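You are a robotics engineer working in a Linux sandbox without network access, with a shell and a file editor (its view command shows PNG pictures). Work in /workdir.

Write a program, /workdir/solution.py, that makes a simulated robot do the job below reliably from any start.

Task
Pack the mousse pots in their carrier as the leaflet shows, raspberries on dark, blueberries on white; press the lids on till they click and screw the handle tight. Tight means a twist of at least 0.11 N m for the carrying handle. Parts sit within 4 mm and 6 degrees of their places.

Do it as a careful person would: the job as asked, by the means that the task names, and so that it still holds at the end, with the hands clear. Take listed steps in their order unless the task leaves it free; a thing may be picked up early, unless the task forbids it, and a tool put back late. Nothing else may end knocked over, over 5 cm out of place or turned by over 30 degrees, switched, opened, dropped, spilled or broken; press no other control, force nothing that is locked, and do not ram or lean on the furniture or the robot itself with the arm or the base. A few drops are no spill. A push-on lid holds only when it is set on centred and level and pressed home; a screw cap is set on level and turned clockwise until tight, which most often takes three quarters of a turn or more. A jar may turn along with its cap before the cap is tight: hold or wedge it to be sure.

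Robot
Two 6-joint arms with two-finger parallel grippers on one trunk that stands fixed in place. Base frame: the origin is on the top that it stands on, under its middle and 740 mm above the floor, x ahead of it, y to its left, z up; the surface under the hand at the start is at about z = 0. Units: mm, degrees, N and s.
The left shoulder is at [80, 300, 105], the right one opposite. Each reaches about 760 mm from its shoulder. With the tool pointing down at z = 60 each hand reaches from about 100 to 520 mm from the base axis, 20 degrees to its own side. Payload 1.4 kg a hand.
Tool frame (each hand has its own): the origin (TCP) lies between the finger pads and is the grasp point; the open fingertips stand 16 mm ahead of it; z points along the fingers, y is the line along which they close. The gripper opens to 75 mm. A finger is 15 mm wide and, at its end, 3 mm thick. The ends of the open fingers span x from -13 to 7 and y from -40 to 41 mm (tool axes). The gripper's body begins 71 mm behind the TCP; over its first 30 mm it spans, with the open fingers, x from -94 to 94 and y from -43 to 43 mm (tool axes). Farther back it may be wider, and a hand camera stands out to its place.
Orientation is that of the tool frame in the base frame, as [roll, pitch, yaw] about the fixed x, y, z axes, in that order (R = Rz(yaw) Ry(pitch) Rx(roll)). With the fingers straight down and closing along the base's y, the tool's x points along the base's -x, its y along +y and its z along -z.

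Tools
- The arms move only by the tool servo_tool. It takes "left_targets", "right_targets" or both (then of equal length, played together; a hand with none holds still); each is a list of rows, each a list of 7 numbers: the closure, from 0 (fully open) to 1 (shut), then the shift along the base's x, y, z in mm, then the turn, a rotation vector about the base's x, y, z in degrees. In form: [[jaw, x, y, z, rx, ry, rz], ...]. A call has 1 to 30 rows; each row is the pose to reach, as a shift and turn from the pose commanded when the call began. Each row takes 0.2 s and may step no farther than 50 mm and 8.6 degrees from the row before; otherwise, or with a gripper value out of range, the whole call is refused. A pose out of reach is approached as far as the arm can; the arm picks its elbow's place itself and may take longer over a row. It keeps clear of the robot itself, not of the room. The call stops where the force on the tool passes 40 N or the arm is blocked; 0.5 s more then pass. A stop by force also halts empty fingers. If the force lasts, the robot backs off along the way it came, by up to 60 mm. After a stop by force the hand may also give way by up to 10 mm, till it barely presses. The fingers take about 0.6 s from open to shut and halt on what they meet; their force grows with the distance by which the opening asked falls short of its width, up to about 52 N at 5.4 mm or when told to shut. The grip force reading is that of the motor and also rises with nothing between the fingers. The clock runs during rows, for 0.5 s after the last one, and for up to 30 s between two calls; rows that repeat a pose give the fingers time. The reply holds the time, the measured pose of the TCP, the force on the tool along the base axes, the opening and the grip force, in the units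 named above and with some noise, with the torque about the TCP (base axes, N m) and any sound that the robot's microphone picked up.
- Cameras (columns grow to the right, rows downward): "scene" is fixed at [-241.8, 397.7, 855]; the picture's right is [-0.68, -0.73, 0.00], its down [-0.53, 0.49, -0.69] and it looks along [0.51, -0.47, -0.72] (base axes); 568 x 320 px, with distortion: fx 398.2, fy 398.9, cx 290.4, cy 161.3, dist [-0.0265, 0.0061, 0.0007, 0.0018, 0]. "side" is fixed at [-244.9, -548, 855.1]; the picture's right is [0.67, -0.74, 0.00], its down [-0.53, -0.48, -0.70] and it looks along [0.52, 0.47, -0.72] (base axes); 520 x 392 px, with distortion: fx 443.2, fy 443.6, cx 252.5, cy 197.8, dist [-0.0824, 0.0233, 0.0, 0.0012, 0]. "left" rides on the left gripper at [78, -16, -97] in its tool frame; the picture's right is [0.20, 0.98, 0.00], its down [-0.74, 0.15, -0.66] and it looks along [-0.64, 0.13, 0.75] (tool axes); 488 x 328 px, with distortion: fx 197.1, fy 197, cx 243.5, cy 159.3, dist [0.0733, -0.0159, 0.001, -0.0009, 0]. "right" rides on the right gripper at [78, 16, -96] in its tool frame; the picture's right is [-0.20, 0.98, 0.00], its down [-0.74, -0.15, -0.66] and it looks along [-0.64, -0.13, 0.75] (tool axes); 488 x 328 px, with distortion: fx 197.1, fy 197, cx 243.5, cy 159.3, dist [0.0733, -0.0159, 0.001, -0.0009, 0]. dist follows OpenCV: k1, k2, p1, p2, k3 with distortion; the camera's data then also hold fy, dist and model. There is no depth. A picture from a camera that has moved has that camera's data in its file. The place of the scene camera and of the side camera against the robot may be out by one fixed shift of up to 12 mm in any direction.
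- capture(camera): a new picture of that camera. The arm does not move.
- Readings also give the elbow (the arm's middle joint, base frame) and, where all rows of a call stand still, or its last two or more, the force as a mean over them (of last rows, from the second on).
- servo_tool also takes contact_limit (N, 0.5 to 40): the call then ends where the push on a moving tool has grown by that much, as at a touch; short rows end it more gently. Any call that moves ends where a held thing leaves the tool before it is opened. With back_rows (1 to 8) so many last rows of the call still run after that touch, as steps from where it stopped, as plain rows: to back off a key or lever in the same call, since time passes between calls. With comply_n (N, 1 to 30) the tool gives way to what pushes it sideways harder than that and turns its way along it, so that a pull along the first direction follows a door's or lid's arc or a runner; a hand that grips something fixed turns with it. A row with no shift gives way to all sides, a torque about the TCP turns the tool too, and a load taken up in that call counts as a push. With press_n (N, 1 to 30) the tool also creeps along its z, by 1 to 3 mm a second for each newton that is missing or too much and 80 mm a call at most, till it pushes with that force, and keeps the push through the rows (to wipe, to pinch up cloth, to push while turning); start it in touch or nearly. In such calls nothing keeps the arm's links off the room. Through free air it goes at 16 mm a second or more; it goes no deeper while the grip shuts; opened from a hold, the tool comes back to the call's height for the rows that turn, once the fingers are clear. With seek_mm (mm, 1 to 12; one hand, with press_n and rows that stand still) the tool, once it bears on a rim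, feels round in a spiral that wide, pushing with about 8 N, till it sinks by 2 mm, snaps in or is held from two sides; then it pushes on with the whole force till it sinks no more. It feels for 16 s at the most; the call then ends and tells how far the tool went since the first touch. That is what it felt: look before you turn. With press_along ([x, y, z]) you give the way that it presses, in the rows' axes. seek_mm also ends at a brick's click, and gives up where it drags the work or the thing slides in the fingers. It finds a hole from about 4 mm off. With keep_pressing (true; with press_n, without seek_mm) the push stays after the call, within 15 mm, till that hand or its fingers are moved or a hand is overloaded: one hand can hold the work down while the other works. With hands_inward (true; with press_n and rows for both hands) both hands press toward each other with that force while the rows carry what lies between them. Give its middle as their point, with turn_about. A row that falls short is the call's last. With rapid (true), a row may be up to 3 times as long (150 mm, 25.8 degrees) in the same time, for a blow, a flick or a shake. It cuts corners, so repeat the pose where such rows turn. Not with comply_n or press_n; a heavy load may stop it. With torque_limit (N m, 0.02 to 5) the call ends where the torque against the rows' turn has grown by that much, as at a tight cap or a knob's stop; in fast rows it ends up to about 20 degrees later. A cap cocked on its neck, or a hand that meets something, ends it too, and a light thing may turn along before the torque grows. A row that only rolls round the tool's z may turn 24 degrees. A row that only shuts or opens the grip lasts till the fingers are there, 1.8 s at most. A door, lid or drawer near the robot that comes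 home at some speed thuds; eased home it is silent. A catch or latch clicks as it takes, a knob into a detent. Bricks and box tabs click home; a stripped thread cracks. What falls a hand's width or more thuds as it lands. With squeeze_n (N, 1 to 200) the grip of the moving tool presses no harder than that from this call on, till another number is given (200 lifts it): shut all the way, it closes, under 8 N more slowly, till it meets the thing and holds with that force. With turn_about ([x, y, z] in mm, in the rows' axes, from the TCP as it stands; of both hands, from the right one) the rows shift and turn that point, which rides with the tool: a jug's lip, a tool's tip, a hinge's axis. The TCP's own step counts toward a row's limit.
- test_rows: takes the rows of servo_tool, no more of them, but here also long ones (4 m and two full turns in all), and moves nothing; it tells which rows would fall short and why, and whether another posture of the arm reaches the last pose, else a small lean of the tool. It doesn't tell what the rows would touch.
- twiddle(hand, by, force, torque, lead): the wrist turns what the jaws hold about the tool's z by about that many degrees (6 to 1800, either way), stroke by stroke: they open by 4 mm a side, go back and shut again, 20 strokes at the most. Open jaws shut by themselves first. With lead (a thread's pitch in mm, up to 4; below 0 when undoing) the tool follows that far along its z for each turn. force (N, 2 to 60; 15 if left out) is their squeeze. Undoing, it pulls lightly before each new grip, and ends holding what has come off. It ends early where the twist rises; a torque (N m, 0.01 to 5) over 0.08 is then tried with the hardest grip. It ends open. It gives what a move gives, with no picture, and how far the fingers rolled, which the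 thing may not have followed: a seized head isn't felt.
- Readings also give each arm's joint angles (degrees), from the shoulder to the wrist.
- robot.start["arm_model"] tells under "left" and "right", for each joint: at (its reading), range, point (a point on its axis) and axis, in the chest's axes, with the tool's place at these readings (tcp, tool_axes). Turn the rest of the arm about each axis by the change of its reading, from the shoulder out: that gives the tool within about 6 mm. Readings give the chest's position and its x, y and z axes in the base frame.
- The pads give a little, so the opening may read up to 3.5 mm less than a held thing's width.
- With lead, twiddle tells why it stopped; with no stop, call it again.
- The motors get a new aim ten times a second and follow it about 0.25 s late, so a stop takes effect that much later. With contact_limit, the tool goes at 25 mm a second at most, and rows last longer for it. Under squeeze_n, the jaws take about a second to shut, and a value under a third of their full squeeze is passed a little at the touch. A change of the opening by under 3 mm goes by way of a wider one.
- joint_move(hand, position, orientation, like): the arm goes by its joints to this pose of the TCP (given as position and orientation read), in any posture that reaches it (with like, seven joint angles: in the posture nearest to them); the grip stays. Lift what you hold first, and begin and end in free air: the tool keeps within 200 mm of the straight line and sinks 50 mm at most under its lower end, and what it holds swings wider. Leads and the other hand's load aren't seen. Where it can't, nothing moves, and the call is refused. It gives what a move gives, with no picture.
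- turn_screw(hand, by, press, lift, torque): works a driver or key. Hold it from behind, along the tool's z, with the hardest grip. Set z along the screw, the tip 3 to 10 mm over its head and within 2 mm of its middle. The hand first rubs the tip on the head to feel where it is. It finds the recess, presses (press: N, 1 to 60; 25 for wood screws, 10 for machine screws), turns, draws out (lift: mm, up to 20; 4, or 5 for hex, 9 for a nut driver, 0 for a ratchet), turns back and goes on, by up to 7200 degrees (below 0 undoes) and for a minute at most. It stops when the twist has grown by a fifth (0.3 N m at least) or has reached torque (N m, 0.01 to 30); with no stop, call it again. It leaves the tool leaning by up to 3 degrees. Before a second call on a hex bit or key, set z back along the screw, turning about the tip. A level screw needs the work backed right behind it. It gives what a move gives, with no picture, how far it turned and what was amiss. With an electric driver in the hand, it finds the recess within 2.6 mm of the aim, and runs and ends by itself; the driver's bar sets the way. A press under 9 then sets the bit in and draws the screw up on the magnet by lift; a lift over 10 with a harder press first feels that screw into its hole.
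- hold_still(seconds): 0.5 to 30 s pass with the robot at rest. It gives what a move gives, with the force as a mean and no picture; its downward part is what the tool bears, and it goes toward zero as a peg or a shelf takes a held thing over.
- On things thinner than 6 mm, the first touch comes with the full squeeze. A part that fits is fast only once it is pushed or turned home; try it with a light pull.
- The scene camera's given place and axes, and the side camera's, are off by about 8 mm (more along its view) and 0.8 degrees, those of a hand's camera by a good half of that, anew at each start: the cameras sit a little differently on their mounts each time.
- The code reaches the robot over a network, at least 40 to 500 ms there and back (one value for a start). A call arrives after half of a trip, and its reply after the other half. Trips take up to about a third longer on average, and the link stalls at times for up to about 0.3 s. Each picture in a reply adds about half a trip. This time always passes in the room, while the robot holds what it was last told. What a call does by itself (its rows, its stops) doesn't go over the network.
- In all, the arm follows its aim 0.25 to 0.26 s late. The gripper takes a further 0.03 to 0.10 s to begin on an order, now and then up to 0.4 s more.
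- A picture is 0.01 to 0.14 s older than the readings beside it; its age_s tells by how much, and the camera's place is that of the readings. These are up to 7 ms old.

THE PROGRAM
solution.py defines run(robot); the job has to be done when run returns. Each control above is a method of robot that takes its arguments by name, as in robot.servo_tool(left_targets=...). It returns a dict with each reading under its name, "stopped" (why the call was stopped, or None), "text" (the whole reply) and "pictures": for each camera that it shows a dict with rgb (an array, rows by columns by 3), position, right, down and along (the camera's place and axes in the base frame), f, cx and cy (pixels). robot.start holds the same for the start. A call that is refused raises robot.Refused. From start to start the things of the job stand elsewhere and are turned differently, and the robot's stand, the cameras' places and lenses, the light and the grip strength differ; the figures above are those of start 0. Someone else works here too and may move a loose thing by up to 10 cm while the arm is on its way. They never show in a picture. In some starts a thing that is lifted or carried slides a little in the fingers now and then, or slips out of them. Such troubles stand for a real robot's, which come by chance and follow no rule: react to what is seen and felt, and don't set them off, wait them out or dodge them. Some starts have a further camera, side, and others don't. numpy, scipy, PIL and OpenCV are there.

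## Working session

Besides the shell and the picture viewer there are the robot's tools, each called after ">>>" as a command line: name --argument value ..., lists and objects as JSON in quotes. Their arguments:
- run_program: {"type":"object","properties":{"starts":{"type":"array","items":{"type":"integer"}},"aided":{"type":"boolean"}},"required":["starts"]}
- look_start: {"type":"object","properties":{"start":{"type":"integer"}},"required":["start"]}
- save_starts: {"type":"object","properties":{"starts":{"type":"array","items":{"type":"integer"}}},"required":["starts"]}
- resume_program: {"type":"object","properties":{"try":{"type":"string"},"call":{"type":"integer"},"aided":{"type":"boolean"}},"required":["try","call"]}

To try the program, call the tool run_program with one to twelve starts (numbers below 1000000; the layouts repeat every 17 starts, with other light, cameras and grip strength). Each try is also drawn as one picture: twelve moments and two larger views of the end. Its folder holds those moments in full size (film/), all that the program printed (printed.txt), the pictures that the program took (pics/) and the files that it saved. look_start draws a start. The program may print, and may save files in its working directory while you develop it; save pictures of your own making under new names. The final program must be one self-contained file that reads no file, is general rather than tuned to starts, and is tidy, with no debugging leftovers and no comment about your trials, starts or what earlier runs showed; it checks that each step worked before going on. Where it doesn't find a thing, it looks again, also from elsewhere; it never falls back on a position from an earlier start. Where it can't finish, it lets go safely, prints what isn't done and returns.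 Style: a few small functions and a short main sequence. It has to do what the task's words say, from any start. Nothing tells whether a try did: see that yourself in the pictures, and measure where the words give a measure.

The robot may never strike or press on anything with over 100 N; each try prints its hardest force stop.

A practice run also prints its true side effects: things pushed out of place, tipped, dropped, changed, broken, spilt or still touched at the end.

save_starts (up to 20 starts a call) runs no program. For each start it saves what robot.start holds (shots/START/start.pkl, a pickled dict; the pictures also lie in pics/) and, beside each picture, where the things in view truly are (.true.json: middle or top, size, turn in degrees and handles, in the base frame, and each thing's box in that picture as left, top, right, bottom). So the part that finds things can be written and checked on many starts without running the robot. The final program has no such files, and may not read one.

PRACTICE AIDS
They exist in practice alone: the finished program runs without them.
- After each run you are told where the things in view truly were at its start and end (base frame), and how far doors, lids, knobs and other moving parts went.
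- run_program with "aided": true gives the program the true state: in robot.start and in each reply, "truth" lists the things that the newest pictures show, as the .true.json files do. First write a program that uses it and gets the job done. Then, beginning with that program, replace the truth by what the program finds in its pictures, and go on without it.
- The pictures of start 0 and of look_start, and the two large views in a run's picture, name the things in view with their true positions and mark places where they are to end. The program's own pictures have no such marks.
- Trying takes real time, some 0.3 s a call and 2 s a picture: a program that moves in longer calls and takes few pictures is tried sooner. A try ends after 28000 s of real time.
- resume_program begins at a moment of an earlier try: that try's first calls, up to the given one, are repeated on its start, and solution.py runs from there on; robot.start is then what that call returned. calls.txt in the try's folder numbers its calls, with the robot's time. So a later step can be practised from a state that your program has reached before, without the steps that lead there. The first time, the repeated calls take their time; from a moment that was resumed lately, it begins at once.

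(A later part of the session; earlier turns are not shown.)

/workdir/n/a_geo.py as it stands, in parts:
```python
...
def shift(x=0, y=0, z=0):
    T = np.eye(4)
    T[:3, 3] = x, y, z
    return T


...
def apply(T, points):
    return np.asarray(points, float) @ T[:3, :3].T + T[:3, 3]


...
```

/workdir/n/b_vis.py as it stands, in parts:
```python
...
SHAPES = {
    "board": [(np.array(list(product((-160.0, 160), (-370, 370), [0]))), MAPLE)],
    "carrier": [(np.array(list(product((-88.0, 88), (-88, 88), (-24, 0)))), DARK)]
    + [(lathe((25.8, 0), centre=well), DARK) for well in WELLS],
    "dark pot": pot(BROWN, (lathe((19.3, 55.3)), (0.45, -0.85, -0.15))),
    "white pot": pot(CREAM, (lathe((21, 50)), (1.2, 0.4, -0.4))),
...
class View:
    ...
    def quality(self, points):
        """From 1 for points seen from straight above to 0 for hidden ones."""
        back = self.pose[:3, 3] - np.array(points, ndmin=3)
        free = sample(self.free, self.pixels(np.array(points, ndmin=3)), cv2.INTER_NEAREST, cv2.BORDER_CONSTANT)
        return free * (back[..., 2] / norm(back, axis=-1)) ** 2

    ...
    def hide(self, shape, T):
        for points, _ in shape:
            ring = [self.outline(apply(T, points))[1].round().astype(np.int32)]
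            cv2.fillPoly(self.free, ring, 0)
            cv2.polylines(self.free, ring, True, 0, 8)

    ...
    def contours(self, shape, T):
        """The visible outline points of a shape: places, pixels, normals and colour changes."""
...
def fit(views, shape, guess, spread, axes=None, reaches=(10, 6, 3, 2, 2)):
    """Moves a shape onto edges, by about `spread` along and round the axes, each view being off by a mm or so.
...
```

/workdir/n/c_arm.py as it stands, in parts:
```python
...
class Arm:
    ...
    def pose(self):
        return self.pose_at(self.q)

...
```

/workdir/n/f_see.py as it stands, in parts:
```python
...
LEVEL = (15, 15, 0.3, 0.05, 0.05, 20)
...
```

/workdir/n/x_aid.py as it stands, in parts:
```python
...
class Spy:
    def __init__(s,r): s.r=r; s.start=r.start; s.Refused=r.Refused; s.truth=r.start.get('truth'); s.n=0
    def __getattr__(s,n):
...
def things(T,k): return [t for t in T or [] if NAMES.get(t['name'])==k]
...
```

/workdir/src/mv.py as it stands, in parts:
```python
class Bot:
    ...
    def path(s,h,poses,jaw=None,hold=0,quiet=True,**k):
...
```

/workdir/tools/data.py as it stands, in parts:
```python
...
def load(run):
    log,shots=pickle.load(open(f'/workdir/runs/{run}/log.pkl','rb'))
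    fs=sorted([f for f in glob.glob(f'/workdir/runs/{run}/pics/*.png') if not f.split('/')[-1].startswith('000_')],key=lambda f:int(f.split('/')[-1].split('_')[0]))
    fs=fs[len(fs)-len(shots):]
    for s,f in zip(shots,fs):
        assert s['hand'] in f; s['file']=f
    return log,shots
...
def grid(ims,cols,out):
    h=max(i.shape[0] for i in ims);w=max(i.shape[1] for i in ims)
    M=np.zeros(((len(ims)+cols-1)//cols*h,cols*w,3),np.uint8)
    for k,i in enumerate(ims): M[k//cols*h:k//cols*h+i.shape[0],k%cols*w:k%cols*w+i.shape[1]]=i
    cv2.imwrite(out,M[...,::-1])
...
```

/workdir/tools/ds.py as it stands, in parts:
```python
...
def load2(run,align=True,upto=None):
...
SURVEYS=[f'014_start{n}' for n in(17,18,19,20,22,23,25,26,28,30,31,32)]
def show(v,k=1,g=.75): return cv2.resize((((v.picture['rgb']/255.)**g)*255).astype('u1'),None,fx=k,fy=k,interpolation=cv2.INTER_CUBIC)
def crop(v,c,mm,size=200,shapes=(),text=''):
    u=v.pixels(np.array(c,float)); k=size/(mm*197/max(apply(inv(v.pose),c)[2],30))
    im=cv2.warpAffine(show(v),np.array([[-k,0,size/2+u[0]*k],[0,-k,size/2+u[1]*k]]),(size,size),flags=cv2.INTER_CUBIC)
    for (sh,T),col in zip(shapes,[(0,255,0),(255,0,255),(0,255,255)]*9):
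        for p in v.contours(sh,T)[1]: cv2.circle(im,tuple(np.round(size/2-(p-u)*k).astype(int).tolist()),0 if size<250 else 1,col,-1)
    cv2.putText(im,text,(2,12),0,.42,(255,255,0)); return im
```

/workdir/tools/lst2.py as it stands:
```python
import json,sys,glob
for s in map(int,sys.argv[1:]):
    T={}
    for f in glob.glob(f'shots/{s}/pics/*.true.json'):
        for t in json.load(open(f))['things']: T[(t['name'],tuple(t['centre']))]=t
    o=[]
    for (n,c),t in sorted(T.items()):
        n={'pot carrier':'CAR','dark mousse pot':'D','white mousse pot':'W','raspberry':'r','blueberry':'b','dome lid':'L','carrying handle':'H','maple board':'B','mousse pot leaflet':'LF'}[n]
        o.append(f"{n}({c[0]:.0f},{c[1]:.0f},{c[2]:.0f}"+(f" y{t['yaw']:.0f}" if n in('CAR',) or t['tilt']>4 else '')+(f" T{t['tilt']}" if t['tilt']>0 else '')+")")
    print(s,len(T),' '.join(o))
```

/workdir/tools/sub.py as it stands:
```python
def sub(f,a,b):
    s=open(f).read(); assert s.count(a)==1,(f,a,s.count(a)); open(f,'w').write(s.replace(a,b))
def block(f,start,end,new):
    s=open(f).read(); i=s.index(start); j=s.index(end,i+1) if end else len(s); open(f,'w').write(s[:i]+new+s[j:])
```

```bash
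cd /workdir && cat tools/old.py tools/data.py | head -60; ./lg 017_start11 5 6 | head -70; ls runs/017_start11; cat runs/017_start11/result.txt 2>/dev/null | head
```

```text
import sys; sys.path[:0]=['tools']
from data import *
import glob as _g
for _f in sorted(_g.glob('n/[a-w]_*.py')): exec(open(_f).read())
exec(open('n/x_aid.py').read())
def oview(s):
    v=View(dict(s['cam'],rgb=img(s)),s['T']); v.free[212:]=0; v.hide(fingers(s['read'][s['hand']+'_grip_width']),s['T']@inv(s['M'])); return v
import pickle,glob,json,cv2,numpy as np
np.set_printoptions(suppress=True,linewidth=170)
def load(run):
    log,shots=pickle.load(open(f'/workdir/runs/{run}/log.pkl','rb'))
    fs=sorted([f for f in glob.glob(f'/workdir/runs/{run}/pics/*.png') if not f.split('/')[-1].startswith('000_')],key=lambda f:int(f.split('/')[-1].split('_')[0]))
    fs=fs[len(fs)-len(shots):]
    for s,f in zip(shots,fs):
        assert s['hand'] in f; s['file']=f
    return log,shots
def img(s): return cv2.imread(s['file'])[...,::-1].copy()
def grid(ims,cols,out):
    h=max(i.shape[0] for i in ims);w=max(i.shape[1] for i in ims)
    M=np.zeros(((len(ims)+cols-1)//cols*h,cols*w,3),np.uint8)
    for k,i in enumerate(ims): M[k//cols*h:k//cols*h+i.shape[0],k%cols*w:k%cols*w+i.shape[1]]=i
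    cv2.imwrite(out,M[...,::-1])
def proj0(c,X):
    Y=(np.array(X,float)-c['position'])@np.array([c['right'],c['down'],c['along']]).T
    x=Y[...,:2]/Y[...,2:]; r=(x*x).sum(-1,keepdims=True)
    return x*(1+c['dist'][0]*r+c['dist'][1]*r*r)*[c['f'],c['fy']]+[c['cx'],c['cy']],Y[...,2]
STEP ('raspberry', (49, -49)) 233
 v52 seen [144.2 122.6 10.9] T0.0 s0.58 | err [-1.8 2.6 0.9] T90
 plan left cost 3.1 lean 15 inset 0 goal [193. -5. 73.] tip 0 n 23 [-65. -18. 143. 40. -1. -0.] [-67. 8. 102. 54. -0. -4.]
 v53 hover [145.1 122. 11. ] T0.0 s0.53 | err [-0.9 2. 1. ] T90
 ! #273 left: row 7 (row 7: the arm would meet the robot's body; short by 6.0 mm and 0.0 degrees)
 ! #274 left: row 1 (row 1: the arm would meet the robot's body; short by 6.0 mm and 1.0 degrees)
 #282 t487 grip [ 0.6 -0.2 0.3 -0. -0.2 0.1] F [0.4, 0.7, 0.9] w 22.5 
 v54 gripped [145.6 122.2 11. ] T0.0 s0.53 | err [-0.4 2.2 0. ] T90
 v56 held 0.41 [ 0. -0.9 1.7 -0. 0. 0. ] [192.8 -7.3 129.7] T0.3 s0.53 | err [-1.2 2.7 1.7] T90
 #298 t506 down [-0.4 -1.5 2.5 -0.3 -0.1 -0.1] F [0.1, -0.3, 1.4] w 22.3 
 v59 seat [191.6 -13.1 83.2] T0.0 s0.52 | err [-0.4 2.9 -0.8] T90
 off 8.8
Trying again: the raspberry doesn't sit in its place.
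 v64 seen [195.9 -13. 82.5] T0.0 s0.30 | err [ 3.9 3. -1.5] T90
Trying again: what looked like a raspberry is none.
 v66 seen [204.3 -46.7 48.9] T0.0 s0.25 | err [ 12.3 -30.7 -35.1] T90
Trying again: what looked like a raspberry is none.
 v71 seen [192.3 -14.9 83.2] T0.0 s0.55 | err [ 0.3 1.1 -0.8] T90
 plan right cost 3.8 lean 15 inset 0 goal [192. -4. 73.] tip 0 n 24 [ 63. 6. 105. 58. -4. 26.] [ 64. 8. 103. 56. 2. -1.]
 v72 hover [192.7 -14.9 83.2] T0.0 s0.69 | err [ 0.7 1.1 -0.8] T90
 #389 t682 grip [ 2. -0.7 -0.3 -0.3 -0.2 -0. ] F [-0.4, -0.1, -0.1] w 23.8 
 v73 gripped [193.7 -16.3 83.2] T0.0 s0.69 | err [-1.3 -1.3 -0.8] T89
 v75 held 0.85 [ 0.5 0.2 -0.6 0. -0. 0. ] [192.2 -1.4 127.1] T0.3 s0.69 | err [-1.8 -0.4 3.1] T89
 #402 t697 down [ 0.6 0.5 3.9 0.3 -0.2 -0. ] F [0.9, 0.1, 6.2] w 20.7 
 v78 seat [193.3 -2.8 84.1] T0.0 s0.40 | err [-0.7 -0.8 0.1] T90
 off 3.6
Trying again: the raspberry doesn't sit in its place.
 v83 seen [195.7 -0. 83.2] T0.0 s0.44 | err [ 1.7 2. -0.8] T90
 plan left cost 4.0 lean 15 inset 0 goal [192. -6. 73.] tip 0 n 20 [-66. 8. 103. 54. -1. 1.] [-67. 9. 102. 54. -0. -4.]
 v84 hover [196.9 4.1 83. ] T0.0 s0.54 | err [ 2.9 6.1 -1. ] T90
 #459 t804 grip [ 1.2 -1.5 -0.1 0.3 -0. 0.3] F [-0.7, 0.0, 0.3] w 24.8 
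 v85 gripped [197.5 4.3 83. ] T0.0 s0.54 | err [-2.5 5.3 -1. ] T89
Trying again: the raspberry slipped out of the fingers.
 v90 seen [200.8 0.7 83.9] T0.0 s0.59 | err [-0.2 1.7 -0.1] T90
 plan left cost 3.6 lean 20 inset 0 goal [192. -6. 73.] tip 0 n 22 [-66. 4. 107. 50. 8. -29.] [-67. 4. 107. 48. -0. -4.]
 v91 gone [200.8 0.7 83.9] T0.0 s0.29 | err [-0.2 1.7 -0.1] T90
Trying again: the raspberry is no longer where it was.
 v96 seen [201. 1.1 83.9] T0.0 s0.57 | err [ 0. 2.1 -0.1] T90
 plan left cost 3.5 lean 20 inset 0 goal [192. -6. 73.] tip 0 n 18 [-64. 4. 108. 48. -3. 4.] [-67. 4. 107. 48. -0. -4.]
 v97 hover [200.5 0.2 83.9] T0.0 s0.55 | err [-0.5 1.2 -0.1] T90
 #539 t953 grip [-0.1 -0.6 0.9 -0.2 -0.2 -0.3] F [1.2, -0.9, -0.4] w 23.6 
 v98 gripped [200.2 0.1 83.9] T0.0 s0.55 | err [ 0.2 1.1 -0.1] T92
Trying again: the raspberry slipped out of the fingers.
 v103 seen [200.5 1.1 83.9] T0.0 s0.57 | err [-0.5 2.1 -0.1] T90
 plan left cost 3.4 lean 20 inset 0 goal [192. -6. 73.] tip 0 n 18 [-66. 4. 107. 49. 5. -18.] [-67. 4. 107. 48. -0. -4.]
 v104 hover [199.8 0.1 84. ] T0.0 s0.47 | err [-1.2 1.1 -0. ] T90
 #582 t1034 grip [ 0.6 -0. 1.2 0.2 0.2 0.2] F [-0.6, 0.9, -0.2] w 24.5 
 v105 gripped [200.1 0.3 84. ] T0.0 s0.47 | err [ 0.1 1.3 -0. ] T89
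Trying again: the raspberry slipped out of the fingers.
 v108 seen [201.3 -2.7 83.6] T0.0 s0.27 | err [ 0.3 1.3 -0.4] T90
Trying again: what looked like a raspberry is none.
Stopped: a raspberry could not be packed. Not done: raspberry, raspberry, blueberry, blueberry, lid, lid, lid, lid, handle, tightening the handle.
calls.txt
data.pkl
film
film.png
pics
printed.txt
solution.py
```

View /workdir/start0/pics/000_scene.png

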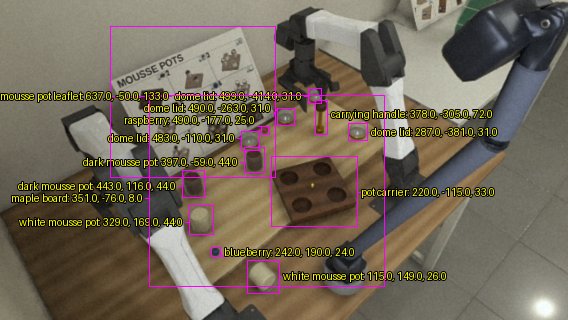

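```bash
cd /workdir && export OMP_NUM_THREADS=1 OPENBLAS_NUM_THREADS=1 && python3 - <<'E'
import sys; sys.path[:0]=['tools']
from sub import *
sub('n/x_aid.py',"import pickle\n","""import pickle,builtins
LOG=[]
def print(*a,**k):
    s=' '.join(map(str,a))
    if not LOG: return builtins.print(*a,**k)
    LOG[0].write(s+'\\n'); LOG[0].flush()
    if s.startswith('STEP'): LOG[1]+=1
    if s.startswith(('Trying','Stopped','Traceback','DONE')): builtins.print(LOG[1],s.replace('Trying again: ','')[:900])
""")
sub('n/x_aid.py',"s.truth=r.start.get('truth'); s.n=0","s.truth=r.start.get('truth'); s.n=0; LOG[:]=open('log.txt','w'),0")
E
rm -f v/*.png; cat > tools/l1.py <<'E'
from ds import *
ims=[]
for run in ['017_start11','017_start14','017_start6','017_start8']:
    V=load2(run,False)[0]
    L=[(i,v) for i,v in enumerate(V) if v.tag and v.tag[1]=='raspberry' and v.tag[0] in('seen','seat')]
    for i,v in L[:14]:
        tag,k,P=v.tag
        t=min(things(v.truth,k),key=lambda t:norm(P[:3,3]-t['centre'])) if things(v.truth,k) else {'tilt':-1}
        ims.append(crop(v,apply(P,(0,0,10)),44,106,[],f'{run[-2:]} v{i} T{t["tilt"]}'))
grid(ims,14,'v/a.png')
E
python3 tools/l1.py
```

```text
(no output)
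```

View /workdir/v/a.png

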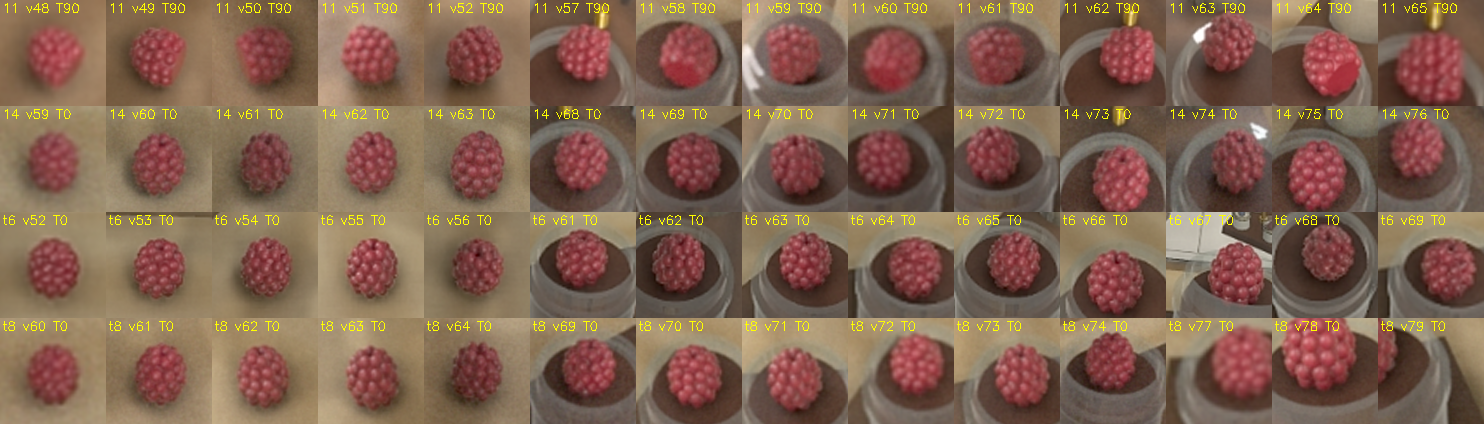

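```bash
cd /workdir && export OMP_NUM_THREADS=1 OPENBLAS_NUM_THREADS=1 && for n in 2 6 8 9 11 14; do echo == $n; python3 tools/lst2.py $n | grep -i berry; done; rm -f v/*.png; cat > tools/l2.py <<'E'
from ds import *
ims=[]
for run in ['017_start11','017_start14','017_start6','017_start8','017_start2','017_start9']+SURVEYS:
    V=load2(run)[0]
    for i,v in enumerate(V):
        for t in things(v.truth,'blueberry'):
            c=np.array(t['centre'],float); d=norm(c-v.pose[:3,3])
            if v.quality(c).item()>0.2: ims.append((d,t['tilt'],crop(v,c,40,106,[],f'{run[-2:]} {d:.0f} T{t["tilt"]}')))
ims.sort(key=lambda x:x[0])
grid([x[2] for x in ims if x[1]<5][:28]+[x[2] for x in ims if x[1]>5][:28],14,'v/a.png')
E
python3 tools/l2.py
```

```text
== 2
== 6
== 8
== 9
== 11
== 14
```

View /workdir/v/a.png

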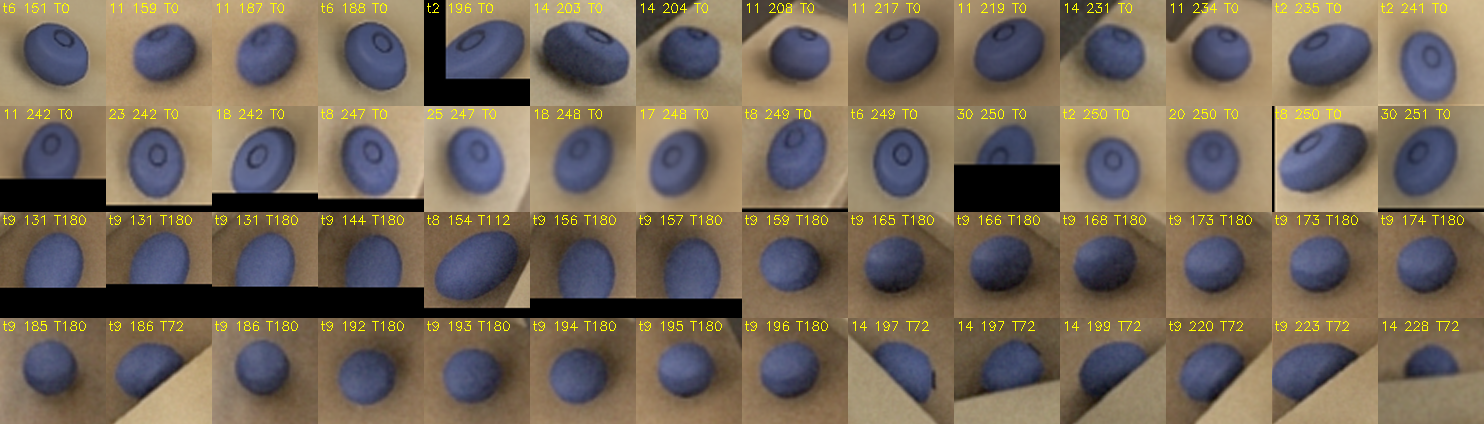

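```bash
cd /workdir && export OMP_NUM_THREADS=1 OPENBLAS_NUM_THREADS=1 && cat > tools/l3.py <<'E'
from ds import *
S=[]
for run in ['017_start11','017_start14','017_start6','017_start8','017_start2','017_start9','016_start12','016_start4']:
    try: V=load2(run)[0]
    except Exception as e: print(run,e); continue
    for i,v in enumerate(V):
        for t in things(v.truth,'raspberry'):
            c=np.array(t['centre'],float); d=norm(c-v.pose[:3,3])
            if v.quality(c).item()>0.2 and t['tilt']<5 and c[2]<90 and v.width>60 and d<330: S.append((v,c,d,c[2]>60))
print(len(S),sum(s[3] for s in S))
rng=np.random.default_rng(0); off=rng.normal(0,3,(len(S),2))
for col in [(0.35,-0.42,-0.17),(.2,-.4,.2),(.25,-.5,.25),(.3,-.5,.25),(.3,-.45,.15),(.25,-.55,.35),(.4,-.8,.4)]:
    sh=[(SHAPES['raspberry'][0][0],col)]; R=[]
    for (v,c,d,p),o in zip(S,off):
        g=shift(*(c[:2]+o),73 if p else round((c[2]-10)/15)*15); T,s=fit([v],sh,g,LEVEL); R.append((p,d<200,norm(T[:2,3]-c[:2]),s))
    R=np.array(R); print(col,*[f'| pot{p} near{n} e{np.percentile(x[:,2],[50,90]).round(1)} s{np.percentile(x[:,3],[10,50]).round(2)}' for p in(0,1) for n in(0,1) for x in [R[(R[:,0]==p)&(R[:,1]==n)]]])
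print(things(S[0][0].truth,'raspberry'))
E
python3 tools/l3.py
```

```text
362 144
(0.35, -0.42, -0.17) | pot0 near0 e[1.5 5. ] s[0.74 0.89] | pot0 near1 e[1.4 4.2] s[0.44 0.8 ] | pot1 near0 e[3.7 9.4] s[0.36 0.56] | pot1 near1 e[3.3 8.4] s[0.18 0.4 ]
(0.2, -0.4, 0.2) | pot0 near0 e[1.6 5.3] s[0.52 0.61] | pot0 near1 e[1.7 3.6] s[0.47 0.59] | pot1 near0 e[1. 2.] s[0.46 0.54] | pot1 near1 e[1.3 3.1] s[0.41 0.46]
(0.25, -0.5, 0.25) | pot0 near0 e[1.5 5.2] s[0.61 0.71] | pot0 near1 e[1.6 3.6] s[0.56 0.69] | pot1 near0 e[1. 2.] s[0.55 0.63] | pot1 near1 e[1.3 2.8] s[0.48 0.54]
(0.3, -0.5, 0.25) | pot0 near0 e[1.6 5.3] s[0.57 0.69] | pot0 near1 e[1.7 3.7] s[0.55 0.7 ] | pot1 near0 e[1.  1.9] s[0.64 0.69] | pot1 near1 e[1.2 2.7] s[0.54 0.62]
(0.3, -0.45, 0.15) | pot0 near0 e[1.5 4.9] s[0.63 0.71] | pot0 near1 e[1.6 3.5] s[0.58 0.68] | pot1 near0 e[1.1 2.2] s[0.52 0.63] | pot1 near1 e[1.4 3.3] s[0.48 0.55]
(0.25, -0.55, 0.35) | pot0 near0 e[1.7 5.5] s[0.54 0.68] | pot0 near1 e[1.8 3.7] s[0.54 0.69] | pot1 near0 e[1.  1.9] s[0.66 0.69] | pot1 near1 e[1.2 2.7] s[0.53 0.63]
(0.4, -0.8, 0.4) | pot0 near0 e[1.6 5.1] s[0.8  0.88] | pot0 near1 e[1.7 3.7] s[0.75 0.87] | pot1 near0 e[1. 2.] s[0.75 0.82] | pot1 near1 e[1.3 2.7] s[0.67 0.75]
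[{'name': 'raspberry', 'centre': [500.0, 140.0, 25.0], 'size': [22.0, 22.0, 20.0], 'yaw': -105.0, 'tilt': 0, 'foot_top_z': [15.0, 36.0]}, {'name': 'raspberry', 'centre': [146.0, 120.0, 10.0], 'size': [22.0, 22.0, 20.0], 'yaw': -90.0, 'tilt': 90, 'foot_top_z': [-5.0, 26.0]}]
```

```bash
cd /workdir && export OMP_NUM_THREADS=1 OPENBLAS_NUM_THREADS=1 && rm -f v/*.png && cat > tools/l4.py <<'E'
from ds import *
S=[];N=[]
for run in ['017_start11','017_start14','017_start6','017_start8','017_start2','017_start9']:
    V=load2(run)[0]
    for i,v in enumerate(V):
        if i<24 or v.width<60: continue
        RB=things(v.truth,'raspberry')
        for t in RB:
            c=np.array(t['centre'],float); d=norm(c-v.pose[:3,3])
            if v.quality(c).item()>0.2 and t['tilt']<5 and c[2]<90 and d<330: S.append((v,c,d,c[2]>60))
        for t in things(v.truth,'dark pot'):
            c=np.array(t['centre'],float); d=norm(c-v.pose[:3,3])
            if v.quality(c).item()>0.2 and t['tilt']<5 and d<330 and all(norm(c[:2]-r['centre'][:2])>50 for r in RB): N.append((v,c))
rng=np.random.default_rng(0); off=rng.normal(0,3,(999,2))
for col in [(.35,-.65,.33),(.35,-.7,.35),(.33,-.7,.35),(.3,-.7,.4),(.3,-.75,.45)]:
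    sh=[(SHAPES['raspberry'][0][0],col)]
    P=[fit([v],sh,shift(*(c[:2]+o),73 if p else round((c[2]-10)/15)*15),LEVEL) for (v,c,d,p),o in zip(S,off)]
    n=[fit([v],sh,shift(*(c[:2]+3*o),c[2]+21),LEVEL)[1] for (v,c),o in zip(N,off)]
    print(col,np.percentile([p[1] for p in P],[2,10,50]).round(2),np.percentile(n,[50,90,99]).round(2))
sh=[(SHAPES['raspberry'][0][0],(.33,-.7,.35))]; ims=[]
for (v,c,d,p),o in list(zip(S,off)):
    if d<190:
        T,s=fit([v],sh,shift(*(c[:2]+o),73 if p else round((c[2]-10)/15)*15),LEVEL); ims.append(crop(v,c,40,125,[(sh,T)],f'{s:.2f}'))
grid(ims[::2][:36],12,'v/a.png')
E
python3 tools/l4.py
```

```text
(0.35, -0.65, 0.33) [0.57 0.66 0.76] [0.04 0.1  0.13]
(0.35, -0.7, 0.35) [0.52 0.66 0.78] [0.07 0.13 0.15]
(0.33, -0.7, 0.35) [0.45 0.63 0.78] [0.09 0.14 0.17]
(0.3, -0.7, 0.4) [0.52 0.64 0.76] [0.06 0.11 0.16]
(0.3, -0.75, 0.45) [0.54 0.66 0.78] [0.06 0.12 0.17]
```

View /workdir/v/a.png

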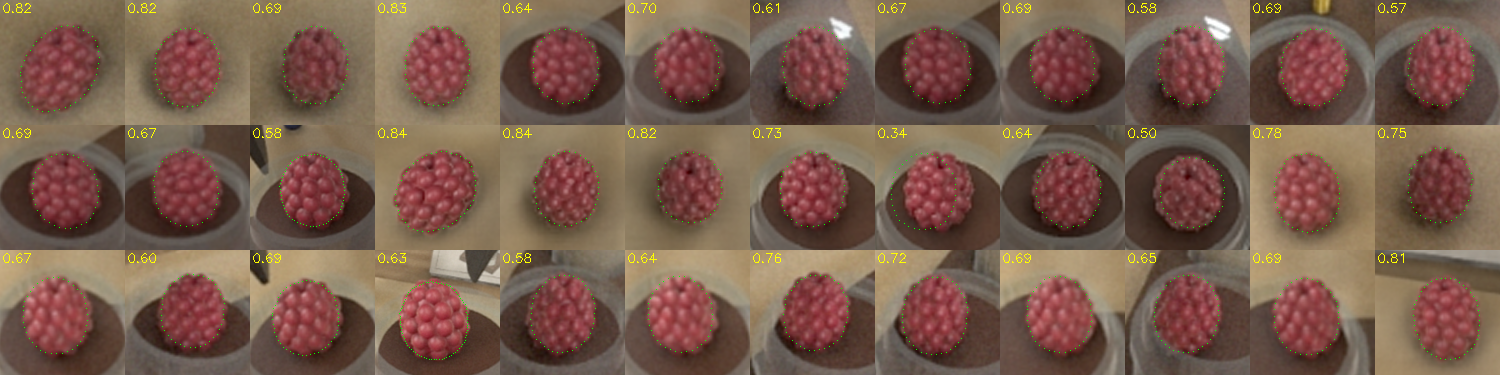

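```bash
cd /workdir && export OMP_NUM_THREADS=1 OPENBLAS_NUM_THREADS=1 && sed -i 's/^RED = .*/RED = (0.35, -0.65, 0.33)/' n/b_vis.py && rm -f v/*.png && ./lg 017_start8 3 3 | head -30; cat > tools/l5.py <<'E'
from ds import *
ims=[]
for run in ['017_start11','017_start14','017_start6','017_start8','017_start2','017_start9']:
    V=load2(run,False)[0]
    for i,v in enumerate(V):
        if v.tag and v.tag[0]=='held' and v.tag[1]=='white pot':
            tag,k,P=v.tag; v.free[:]=1; t=min(things(v.truth,k),key=lambda t:norm(P[:3,3]+(0,0,29)-t['centre']))
            ims.append(crop(v,apply(P,(0,0,29)),120,250,[(SHAPES[k],P)],f'{run[-2:]} v{i} T{t["tilt"]}'))
grid(ims[:18],6,'v/a.png')
E
python3 tools/l5.py
```

```text
STEP ('white pot', (49, 49)) 166
 v40 seen [559.4 208.2 25.4] T88.0 s0.79 | err [ 0.4 -0.8 -0.6] T88
 mouth [[0.82 0.76 0.86 0.91]
 [0.63 0.4 0.6 0.63]]
 plan left cost 25.0 lean 110 inset 0 goal [197. 142. 39.] tip 88 n 338 [-10. 49. 57. 52. 3. -14.] [-49. -13. 135. 35. -2. -3.]
 v41 hover [560.1 209.9 24.6] T88.0 s0.88 | err [ 1.1 0.9 -1.4] T88
 #209 t353 grip [-0.2 0. -2.6 -0.1 0.1 0.1] F [-0.2, -0.2, 0.1] w 52.2 
 v42 gripped [560.1 209.9 24.6] T88.0 s0.88 | err [ 1.1 -0.1 -1.4] T88
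 ! #213 stopped in row 5 (left hand): the held thing left the tool; the commanded pose is now the measured one
Trying again: the white pot slipped out of the fingers.
 v48 seen [584. 160. 25.9] T88.0 s0.67 | err [ 1. 0. -0.1] T88
 mouth [[0.89 0.71 0.78 0.79]
 [0.6 0.38 0.6 0.55]]
 plan left cost 9.8 lean -45 inset 0 goal [280. -45. 23.] tip 0 n 4 [-20. 35. 88. 18. 20. -28.] [-79. 38. 86. 66. 43. 71.]
 v49 hover [583.4 158.1 26.2] T88.0 s0.68 | err [ 0.4 -1.9 0.2] T88
 #248 t403 grip [-0.1 -0.5 -0.2 0. 0.1 -0. ] F [-0.8, 0.3, 1.1] w 52.2 
 v50 gripped [583.5 157.6 26.2] T88.0 s0.68 | err [ 0.5 -2.4 0.2] T88
 v52 held 0.97 [-1.1 -0.6 -1. -0. 0.1 0. ] [282.3 -44.6 99. ] T0.7 s0.68 | err [1.3 0.4 3. ] T2
 #264 t427 down [-0.5 0.1 1.7 0.2 -0.3 -0.5] F [-0.8, -1.5, 1.1] w 52.2 
 v53 seat [280.3 -44.2 53.1] T0.0 s0.97 | err [ 1.3 -0.2 1.1] T0
 off 0.9
```

View /workdir/v/a.png

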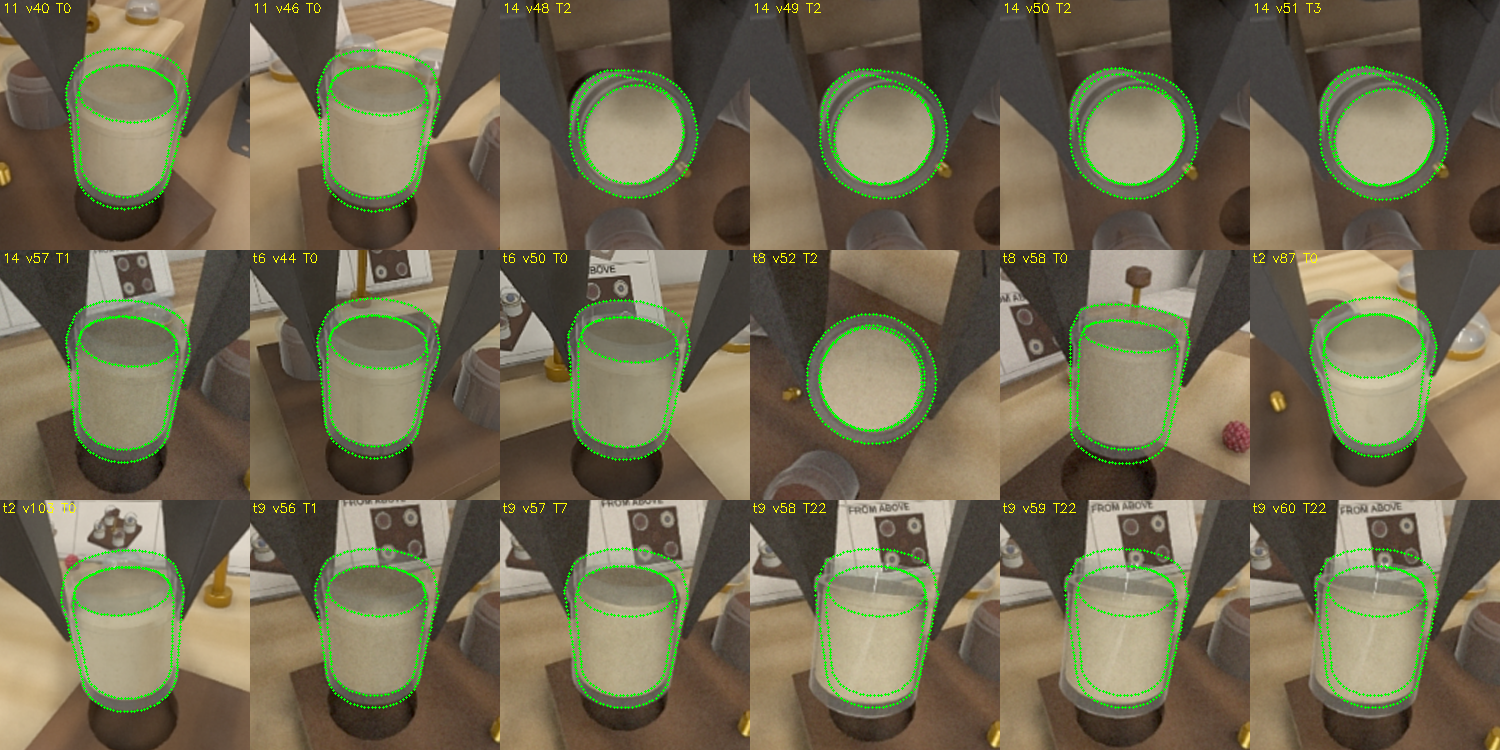

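```bash
cd /workdir && HIDE=xxx W=175 ./lg 017_start9 3 3 | head -24; echo; HIDE=xxx W=175 ./lg 017_start14 3 3 | sed -n 4,26p
```

```text
STEP ('white pot', (49, 49)) 160
 v42 seen [130.4 190. 25.8] T88.0 s0.77 | err [ 0.4 -2. -0.2] T88
 ! #190 left: row 13 (row 13: the arm would meet the robot's body; short by 1.0 mm and 3.0 degrees)
 v43 seen [130. 189.9 26. ] T88.0 s0.73 | err [ 0. -2.1 0. ] T88
 mouth [[0.85 0.9 0.74 0.75]
 [0.56 0.6 0.5 0.46]]
 plan left cost 24.4 lean -85 inset 0 goal [295. 187. 39.] tip 88 n 1095 [-53. -16. 142. 64. 5. -54.] [-24. 0. 124. 55. -2. -3.]
 v44 hover [129.1 191.6 26. ] T88.0 s0.76 | err [-0.9 -0.4 0. ] T88
 #224 t369 entry [ 0.1 0.7 -0.2 0.1 -0.1 -0.4] F [1.0, 0.2, -0.8] w 75.0 
 ! #225 left: row 4 (row 4: the arm would meet the robot's body; short by 3.0 mm and 0.0 degrees)
 ! #226 left: row 1 (row 1: the arm would meet the robot's body; short by 4.0 mm and 0.0 degrees)
 #233 t377 round [-0.2 -1.2 14.5 0.5 0.3 -0.2] F [0.2, -0.6, -0.1] w 75.0 
 #233 t377 grip [-0.2 -1.2 14.5 0.5 0.3 -0.2] F [0.2, -0.6, -0.1] w 75.0 
Trying again: the fingers missed the white pot.
 v48 seen [130.5 190.1 25.9] T88.0 s0.77 | err [ 0.5 -1.9 -0.1] T88
 ! #266 left: row 14 (row 14: the arm would meet the robot's body; short by 1.0 mm and 3.0 degrees)
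 v49 seen [130.1 189.9 26.1] T88.0 s0.73 | err [ 0.1 -2.1 0.1] T88
 mouth [[0.84 0.9 0.74 0.75]
 [0.56 0.59 0.51 0.48]]
 plan left cost 22.6 lean -80 inset 0 goal [295. 269. 25.] tip 24 n 957 [-58. -19. 143. 63. 9. -58.] [-38. 25. 120. 73. 45. 48.]
 v50 hover [129.4 191.1 26.2] T88.0 s0.73 | err [-0.6 -0.9 0.2] T88
 #280 t458 entry [ 0.4 0.1 0.7 -0. 0.1 -0. ] F [0.0, -0.4, 1.4] w 75.0 
 ! #281 left: row 9 (row 9: the arm would meet the robot's body; short by 3.0 mm and 0.0 degrees)
 ! #282 left: row 1 (row 1: the arm would meet the robot's body; short by 6.0 mm and 1.0 degrees)

 [0.6 0.62 0.45 0.68]]
 plan right cost 13.0 lean -55 inset 0 goal [ 221. -104. 23.] tip 0 n 342 [ 91. 30. 88. 62. -32. 90.] [ 90. 3. 142. 43. -54. -80.]
 v45 hover [123.8 98.8 26.8] T88.0 s0.62 | err [2.8 1.8 0.8] T88
 #228 t362 entry [ 0.4 0.1 -1. 0. 0.1 0.1] F [-0.1, -0.1, 0.5] w 75.0 
 #229 t364 round [0.6 0.2 0.3 0.3 0.1 0. ] F [-0.1, -0.1, 0.0] w 75.0 
 #230 t367 grip [ 0.3 -1. -3.2 -0.2 -0. -0.2] F [0.6, -0.8, 0.7] w 51.1 
 v46 gripped [123.8 97.9 26.8] T88.0 s0.62 | err [2.8 1.9 0.8] T88
 carrier s1.00 [0.9 1.2 0.6 0.1] | err [0.5 1.9 0.6]
 v48 held 0.85 [ 0.1 0.2 1.5 0. -1.4 -0. ] [ 222.4 -100.8 97.2] T1.4 s0.62 | err [0.4 1.2 1.2] T2
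 carrier s1.00 [ 0.5 -1. 0.6 -0.1] | err [1.1 0.9 0.6]
 #245 t390 entry [ 0. 0.1 -0.4 0.2 -0.1 -0. ] F [-0.3, 1.4, -2.1] w 51.1 
 ! #246 stopped in row 6 (right hand): touch
 ! #247 stopped in row 4 (right hand): touch
 #249 t395 down [ 0.2 -0.5 13.1 -1.2 -1.3 0.5] F [0.3, 1.0, 0.9] w 51.1 
 v49 held 0.87 [ 0.1 -0.4 0.7 0. -0.9 0. ] [ 221. -106.5 93.3] T2.5 s0.62 | err [0. 1.5 0.3] T2
 carrier s1.00 [-0. -0.4 0.2 0. ] | err [1. 0.5 0.2]
 #254 t400 entry [ 0.4 0.1 -1.4 0.1 0.4 -0. ] F [0.9, 0.0, -1.1] w 51.1 
 ! #255 stopped in row 6 (right hand): touch
 ! #256 stopped in row 4 (right hand): touch
 #258 t405 down [ 1. 0.2 12.6 -0.6 -3.3 0.9] F [-0.3, -0.4, -1.0] w 51.1 
 v50 held 0.87 [ 0. -0.2 -0. 0. -1.2 0. ] [ 221.5 -104.7 94. ] T2.6 s0.62 | err [0.5 1.3 1. ] T2
 carrier s1.00 [2.2 0.3 0.4 0.5] | err [1.2 0.8 0.4]
 #265 t412 entry [ 0.3 0.2 0.4 0.2 -0.3 -0. ] F [-0.8, -1.2, -0.9] w 51.1 
```

```bash
cd /workdir && grep -A14 'v56 held' runs/017_start9/printed.txt | cut -c1-170; echo; grep -h ' down ' runs/017_start*/printed.txt | grep 'w 5' | sed 's/  */ /g' | cut -c1-100
```

```text
  v56 held 0.31 [-0.2 -0.   1.8 -0.   0.7 -0. ] [354.9  52.5  92.9] T0.8 s0.65 | err [-0.1 -1.5 -0.1] T1
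    carrier s0.71 [-0.9  1.4  1.   1.7] | err [-1.9  0.1  1. ]
  #326 t526 entry [-0.2 -0.3  0.1 -0.1 -0.2 -0. ] F [-0.3, 0.8, -1.8] w 51.4 snaps 0
  #328 t529 down [ 6.3 -3.2  4.2 -1.5 -2.2  0.2] F [0.9, -1.8, -1.5] w 51.4 snaps 0
  v57 held 0.29 [-0.3 -0.4  1.3 -0.   3.7  0. ] [349.9  56.1  94.1] T0.3 s0.65 | err [ 1.9 -1.9 -0.9] T7
    carrier s0.72 [ 0.4 -0.3  1.2 -0.2] | err [-1.5 -0.3  1.2]
  #334 t535 entry [-0.6  0.1 -0.1  0.1 -0.  -0. ] F [-1.0, 0.9, -0.8] w 51.4 snaps 0
  #336 t538 down [ 8.1 -5.8 10.2 -1.8 -2.2  0.1] F [-1.4, 0.0, -1.6] w 51.4 snaps 0
  v58 held 0.30 [-0.9 -0.  -2.7 -0.   5.  -0. ] [352.7  54.1  97.8] T0.3 s0.65 | err [ 5.7 -5.9 -1.2] T22
    carrier s0.76 [ 1.8 -2.5 -0.2 -1.8] | err [ 0.2 -2.8 -0.2]
  #341 t543 entry [-0.2  0.   1.5 -0.2 -0.  -0.1] F [0.2, -0.6, -1.5] w 51.4 snaps 0
  #343 t546 down [ 8.8 -5.9  5.1 -1.8 -2.2  0.1] F [0.8, 0.0, -0.3] w 51.4 snaps 0
  v59 held 0.29 [-0.8 -0.1 -3.1 -0.   4.7 -0. ] [355.4  51.2  96.8] T0.1 s0.65 | err [ 5.4 -5.8 -1.2] T22
    carrier s0.72 [ 0.  -0.2 -0.  -0.1] | err [ 0.2 -3.  -0. ]
  #348 t551 entry [-0.2  0.3  0.9 -0.  -0.2  0. ] F [-0.4, 0.0, -0.1] w 51.4 snaps 0

 #115 t230 down [ 0. -0.6 0.4 0.2 -0. -0. ] F [0.2, -0.3, -0.7] w 51.1 snaps 0
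 #148 t283 down [-0.2 0.8 1.4 0.2 -0.4 -0.4] F [-1.0, 0.2, 1.7] w 51.5 snaps 0
 #189 t346 down [-0.9 -1.1 1.8 -0.4 -0.2 -0. ] F [0.0, 1.2, -0.5] w 51.5 snaps 0
 #229 t396 down [-0.7 0.9 -0.6 0. -0.2 0.1] F [-0.1, 0.9, 0.0] w 51.5 snaps 0
 #113 t213 down [-0.2 0.5 0.3 -0.1 -0. -0.2] F [-0.5, -0.1, 3.5] w 51.1 snaps 0
 #170 t282 down [-0. -0.3 1.9 -0.6 -0.3 -0.1] F [0.4, -0.6, 1.0] w 51.8 snaps 0
 #249 t395 down [ 0.2 -0.5 13.1 -1.2 -1.3 0.5] F [0.3, 1.0, 0.9] w 51.1 snaps 0
 #258 t405 down [ 1. 0.2 12.6 -0.6 -3.3 0.9] F [-0.3, -0.4, -1.0] w 51.1 snaps 0
 #269 t417 down [ 0.6 -0. 13. -1.4 -2.7 0.6] F [-0.5, 1.1, -1.3] w 51.1 snaps 0
 #276 t426 down [ 0.7 0.4 0.2 1.2 0.5 -0.3] F [0.8, -0.4, 3.1] w 51.1 snaps 0
 #315 t484 down [ 0.1 0.8 0.7 -0.1 -0.2 0.1] F [0.4, -0.4, -1.3] w 51.5 snaps 0
 #120 t216 down [-0.4 0.3 1.6 -0.2 -0.1 0. ] F [0.6, -1.8, -0.4] w 51.8 snaps 0
 #524 t766 down [ 0.4 0.2 -0.2 0. -0.1 0. ] F [-0.7, -0.7, 4.2] w 51.5 snaps 0
 #757 t1029 down [ 0.1 0.2 0.5 0.1 -0.3 -0. ] F [0.4, 1.1, 2.8] w 51.1 snaps 0
 #839 t1134 down [-0.7 -0.4 0.1 -0.2 0.1 -0.1] F [0.3, 0.0, 4.9] w 51.1 snaps 0
 #114 t243 down [ 0.4 0. 1.2 -0.2 -0.4 0.3] F [0.5, -1.0, -0.3] w 51.3 snaps 0
 #162 t331 down [-0.8 -1.2 1.2 -0.1 0. 0. ] F [0.1, -0.5, 2.0] w 51.3 snaps 0
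 #197 t382 down [ 0.9 1.4 0.5 0.6 0.4 -0.2] F [-1.2, 0.6, 3.9] w 51.3 snaps 0
 #232 t430 down [ 1.1 -0.1 -0.5 -0.4 -0.2 -0.1] F [1.4, -1.0, 0.5] w 51.3 snaps 0
 #122 t220 down [-0.2 -0.3 1.9 -0.3 -0.2 -0.1] F [0.3, -1.1, -1.8] w 51.4 snaps 0
 #162 t277 down [ 0.4 -0.1 0.1 0.1 -0.1 -0.1] F [-0.4, -0.6, 1.6] w 51.1 snaps 0
 #264 t427 down [-0.5 0.1 1.7 0.2 -0.3 -0.5] F [-0.8, -1.5, 1.1] w 52.2 snaps 0
 #308 t483 down [ 0.6 -0.2 1.2 -0.5 -0.5 0.1] F [1.5, -1.4, -0.1] w 51.4 snaps 0
 #125 t234 down [-0.6 -0.4 1.7 -0.2 -0.1 -0.1] F [1.1, -1.6, 1.8] w 51.2 snaps 0
 #156 t275 down [-0.7 0.9 0.7 0. -0.2 0.2] F [0.1, 0.0, 2.5] w 51.2 snaps 0
 #328 t529 down [ 6.3 -3.2 4.2 -1.5 -2.2 0.2] F [0.9, -1.8, -1.5] w 51.4 snaps 0
 #336 t538 down [ 8.1 -5.8 10.2 -1.8 -2.2 0.1] F [-1.4, 0.0, -1.6] w 51.4 snaps 0
 #343 t546 down [ 8.8 -5.9 5.1 -1.8 -2.2 0.1] F [0.8, 0.0, -0.3] w 51.4 snaps 0
 #350 t554 down [ 7.3 -5.8 4.7 -1.4 -2.1 -0.1] F [-1.7, 0.8, -1.6] w 51.4 snaps 0
 #357 t562 down [ 8.5 -5.4 6.2 -1.7 -2.2 -0. ] F [-0.8, 0.1, -2.7] w 51.4 snaps 0
 #402 t622 down [ 2.8 -2.6 2.1 -0.7 -0.8 -0.1] F [0.0, -0.1, -0.7] w 51.0 snaps 0
 #435 t666 down [ 0.5 0.3 3.2 -0.5 -0.4 0.1] F [0.7, 0.6, 2.9] w 51.4 snaps 0
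```

```bash
cd /workdir && export OMP_NUM_THREADS=1 && grep -B9 'v56 held' runs/017_start9/printed.txt | grep plan; grep ' plan' runs/017_start9/printed.txt | sed -n 6,9p; grep -E '^(326|327|328|335) ' runs/017_start9/calls.txt | cut -c1-200; python3 - <<'E'
import pickle,numpy as np
np.set_printoptions(suppress=True,linewidth=200,precision=1)
for n in (2,6,8,9,11,14):
    d=pickle.load(open(f'/workdir/runs/017_start{n}/data.pkl','rb'))
    print(n,*[a['errors'][:8] for a in d['arms']])
s=pickle.load(open('/workdir/shots/9/start.pkl','rb'))
m=s['arm_model']['left']; print(m.keys() if isinstance(m,dict) else type(m)); print([j['range'] for j in m['joints']])
E
```

```text
 plan left cost 0.4 lean 15 inset 0 goal [355.  53.  23.] tip 0 n 3 [ -7.  -8. 126.  49.  -2.   3.] [-38.  23.  90.  55.  -2.   3.]
 plan left cost 0.4 lean 15 inset 0 goal [355.  53.  23.] tip 0 n 3 [ -7.  -8. 126.  49.  -2.   3.] [-38.  23.  90.  55.  -2.   3.]
 plan left cost 0.5 lean 15 inset 0 goal [355.  51.  23.] tip 0 n 5 [ -7. -13. 131.  50.  -2.   3.] [-39.  23.  89.  55.  -3.   3.]
 plan left cost 0.4 lean 15 inset 0 goal [257. -45.  23.] tip 0 n 6 [ 17.  11. 107.  49.  -2.   0.] [-59.  25.  87.  55.  -2.   0.]
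 plan left cost 9.2 lean -15 inset 4 goal [356. -48.  73.] tip 0 n 9 [  5.  -1. 135.  63.  -3.  -1.] [ -38.   34.   71.   71.  -17. -107.]
326 526.0 s servo_tool
327 528.0 s servo_tool
328 528.9 s servo_tool
335 537.0 s servo_tool
2 [-0.2 -0.   0.2  3.8  1.8 -1.2  0.3  0.2] [ 0.1  0.   0.   2.4 -1.5 -0.9  0.3  0.5]
6 [ 0.1  0.  -0.1 -3.2 -0.6  2.6  0.5  0.1] [-0.1 -0.   0.1 -0.9  0.2 -0.4  0.3  0.2]
8 [-0.1 -0.1  0.1  1.3  1.   3.8  0.3  0.1] [-0.2  0.  -0.  -1.4  1.6 -1.8  0.5  0.2]
9 [-0.3 -0.2 -0.1 -1.6  2.4 -2.1  0.2  0.3] [ 0.1 -0.  -0.  -2.2 -1.8 -2.6  0.5  0.3]
11 [-0.  -0.1 -0.1  1.  -0.2  3.7  0.4  0.3] [ 0.1  0.1 -0.1 -1.8 -1.9  2.2  0.4  0.5]
14 [ 0.3 -0.1 -0.1 -2.7 -2.2  2.2  0.5  0.2] [-0.1  0.2  0.  -0.2  0.1  0.5  0.4  0.5]
dict_keys(['at', 'range', 'point', 'axis', 'slides', 'tcp', 'tool_axes'])Traceback (most recent call last):
  File "<stdin>", line 7, in <module>
KeyError: 'joints'
```

```bash
cd /workdir && export OMP_NUM_THREADS=1 OPENBLAS_NUM_THREADS=1 && rm -f v/*.png && cat > tools/l6.py <<'E'
# full views with carrier + things overlay: run:i,j
from ds import *
ims=[]
for a in sys.argv[1:]:
    run,idx=a.split(':'); V=load2(run,False)[0]
    for i in idx.split(','):
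        v=V[int(i)]; st=V[min(int(i)+1,len(V)-1)].state; k=1.5; im=show(v,k)
        for kind,P,s,seat in st['things']:
            if P[2,3]>19: v.hide(SHAPES[kind],P)
        for p in v.contours(SHAPES['carrier'],st['carrier'])[1]: cv2.circle(im,tuple(np.round((p+.5)*k-.5).astype(int).tolist()),0,(0,255,0),-1)
        ims.append(im[:380][::-1,::-1])
grid(ims,2,'v/a.png')
E
python3 tools/l6.py 017_start9:55,56,57,58
```

```text
(no output)
```

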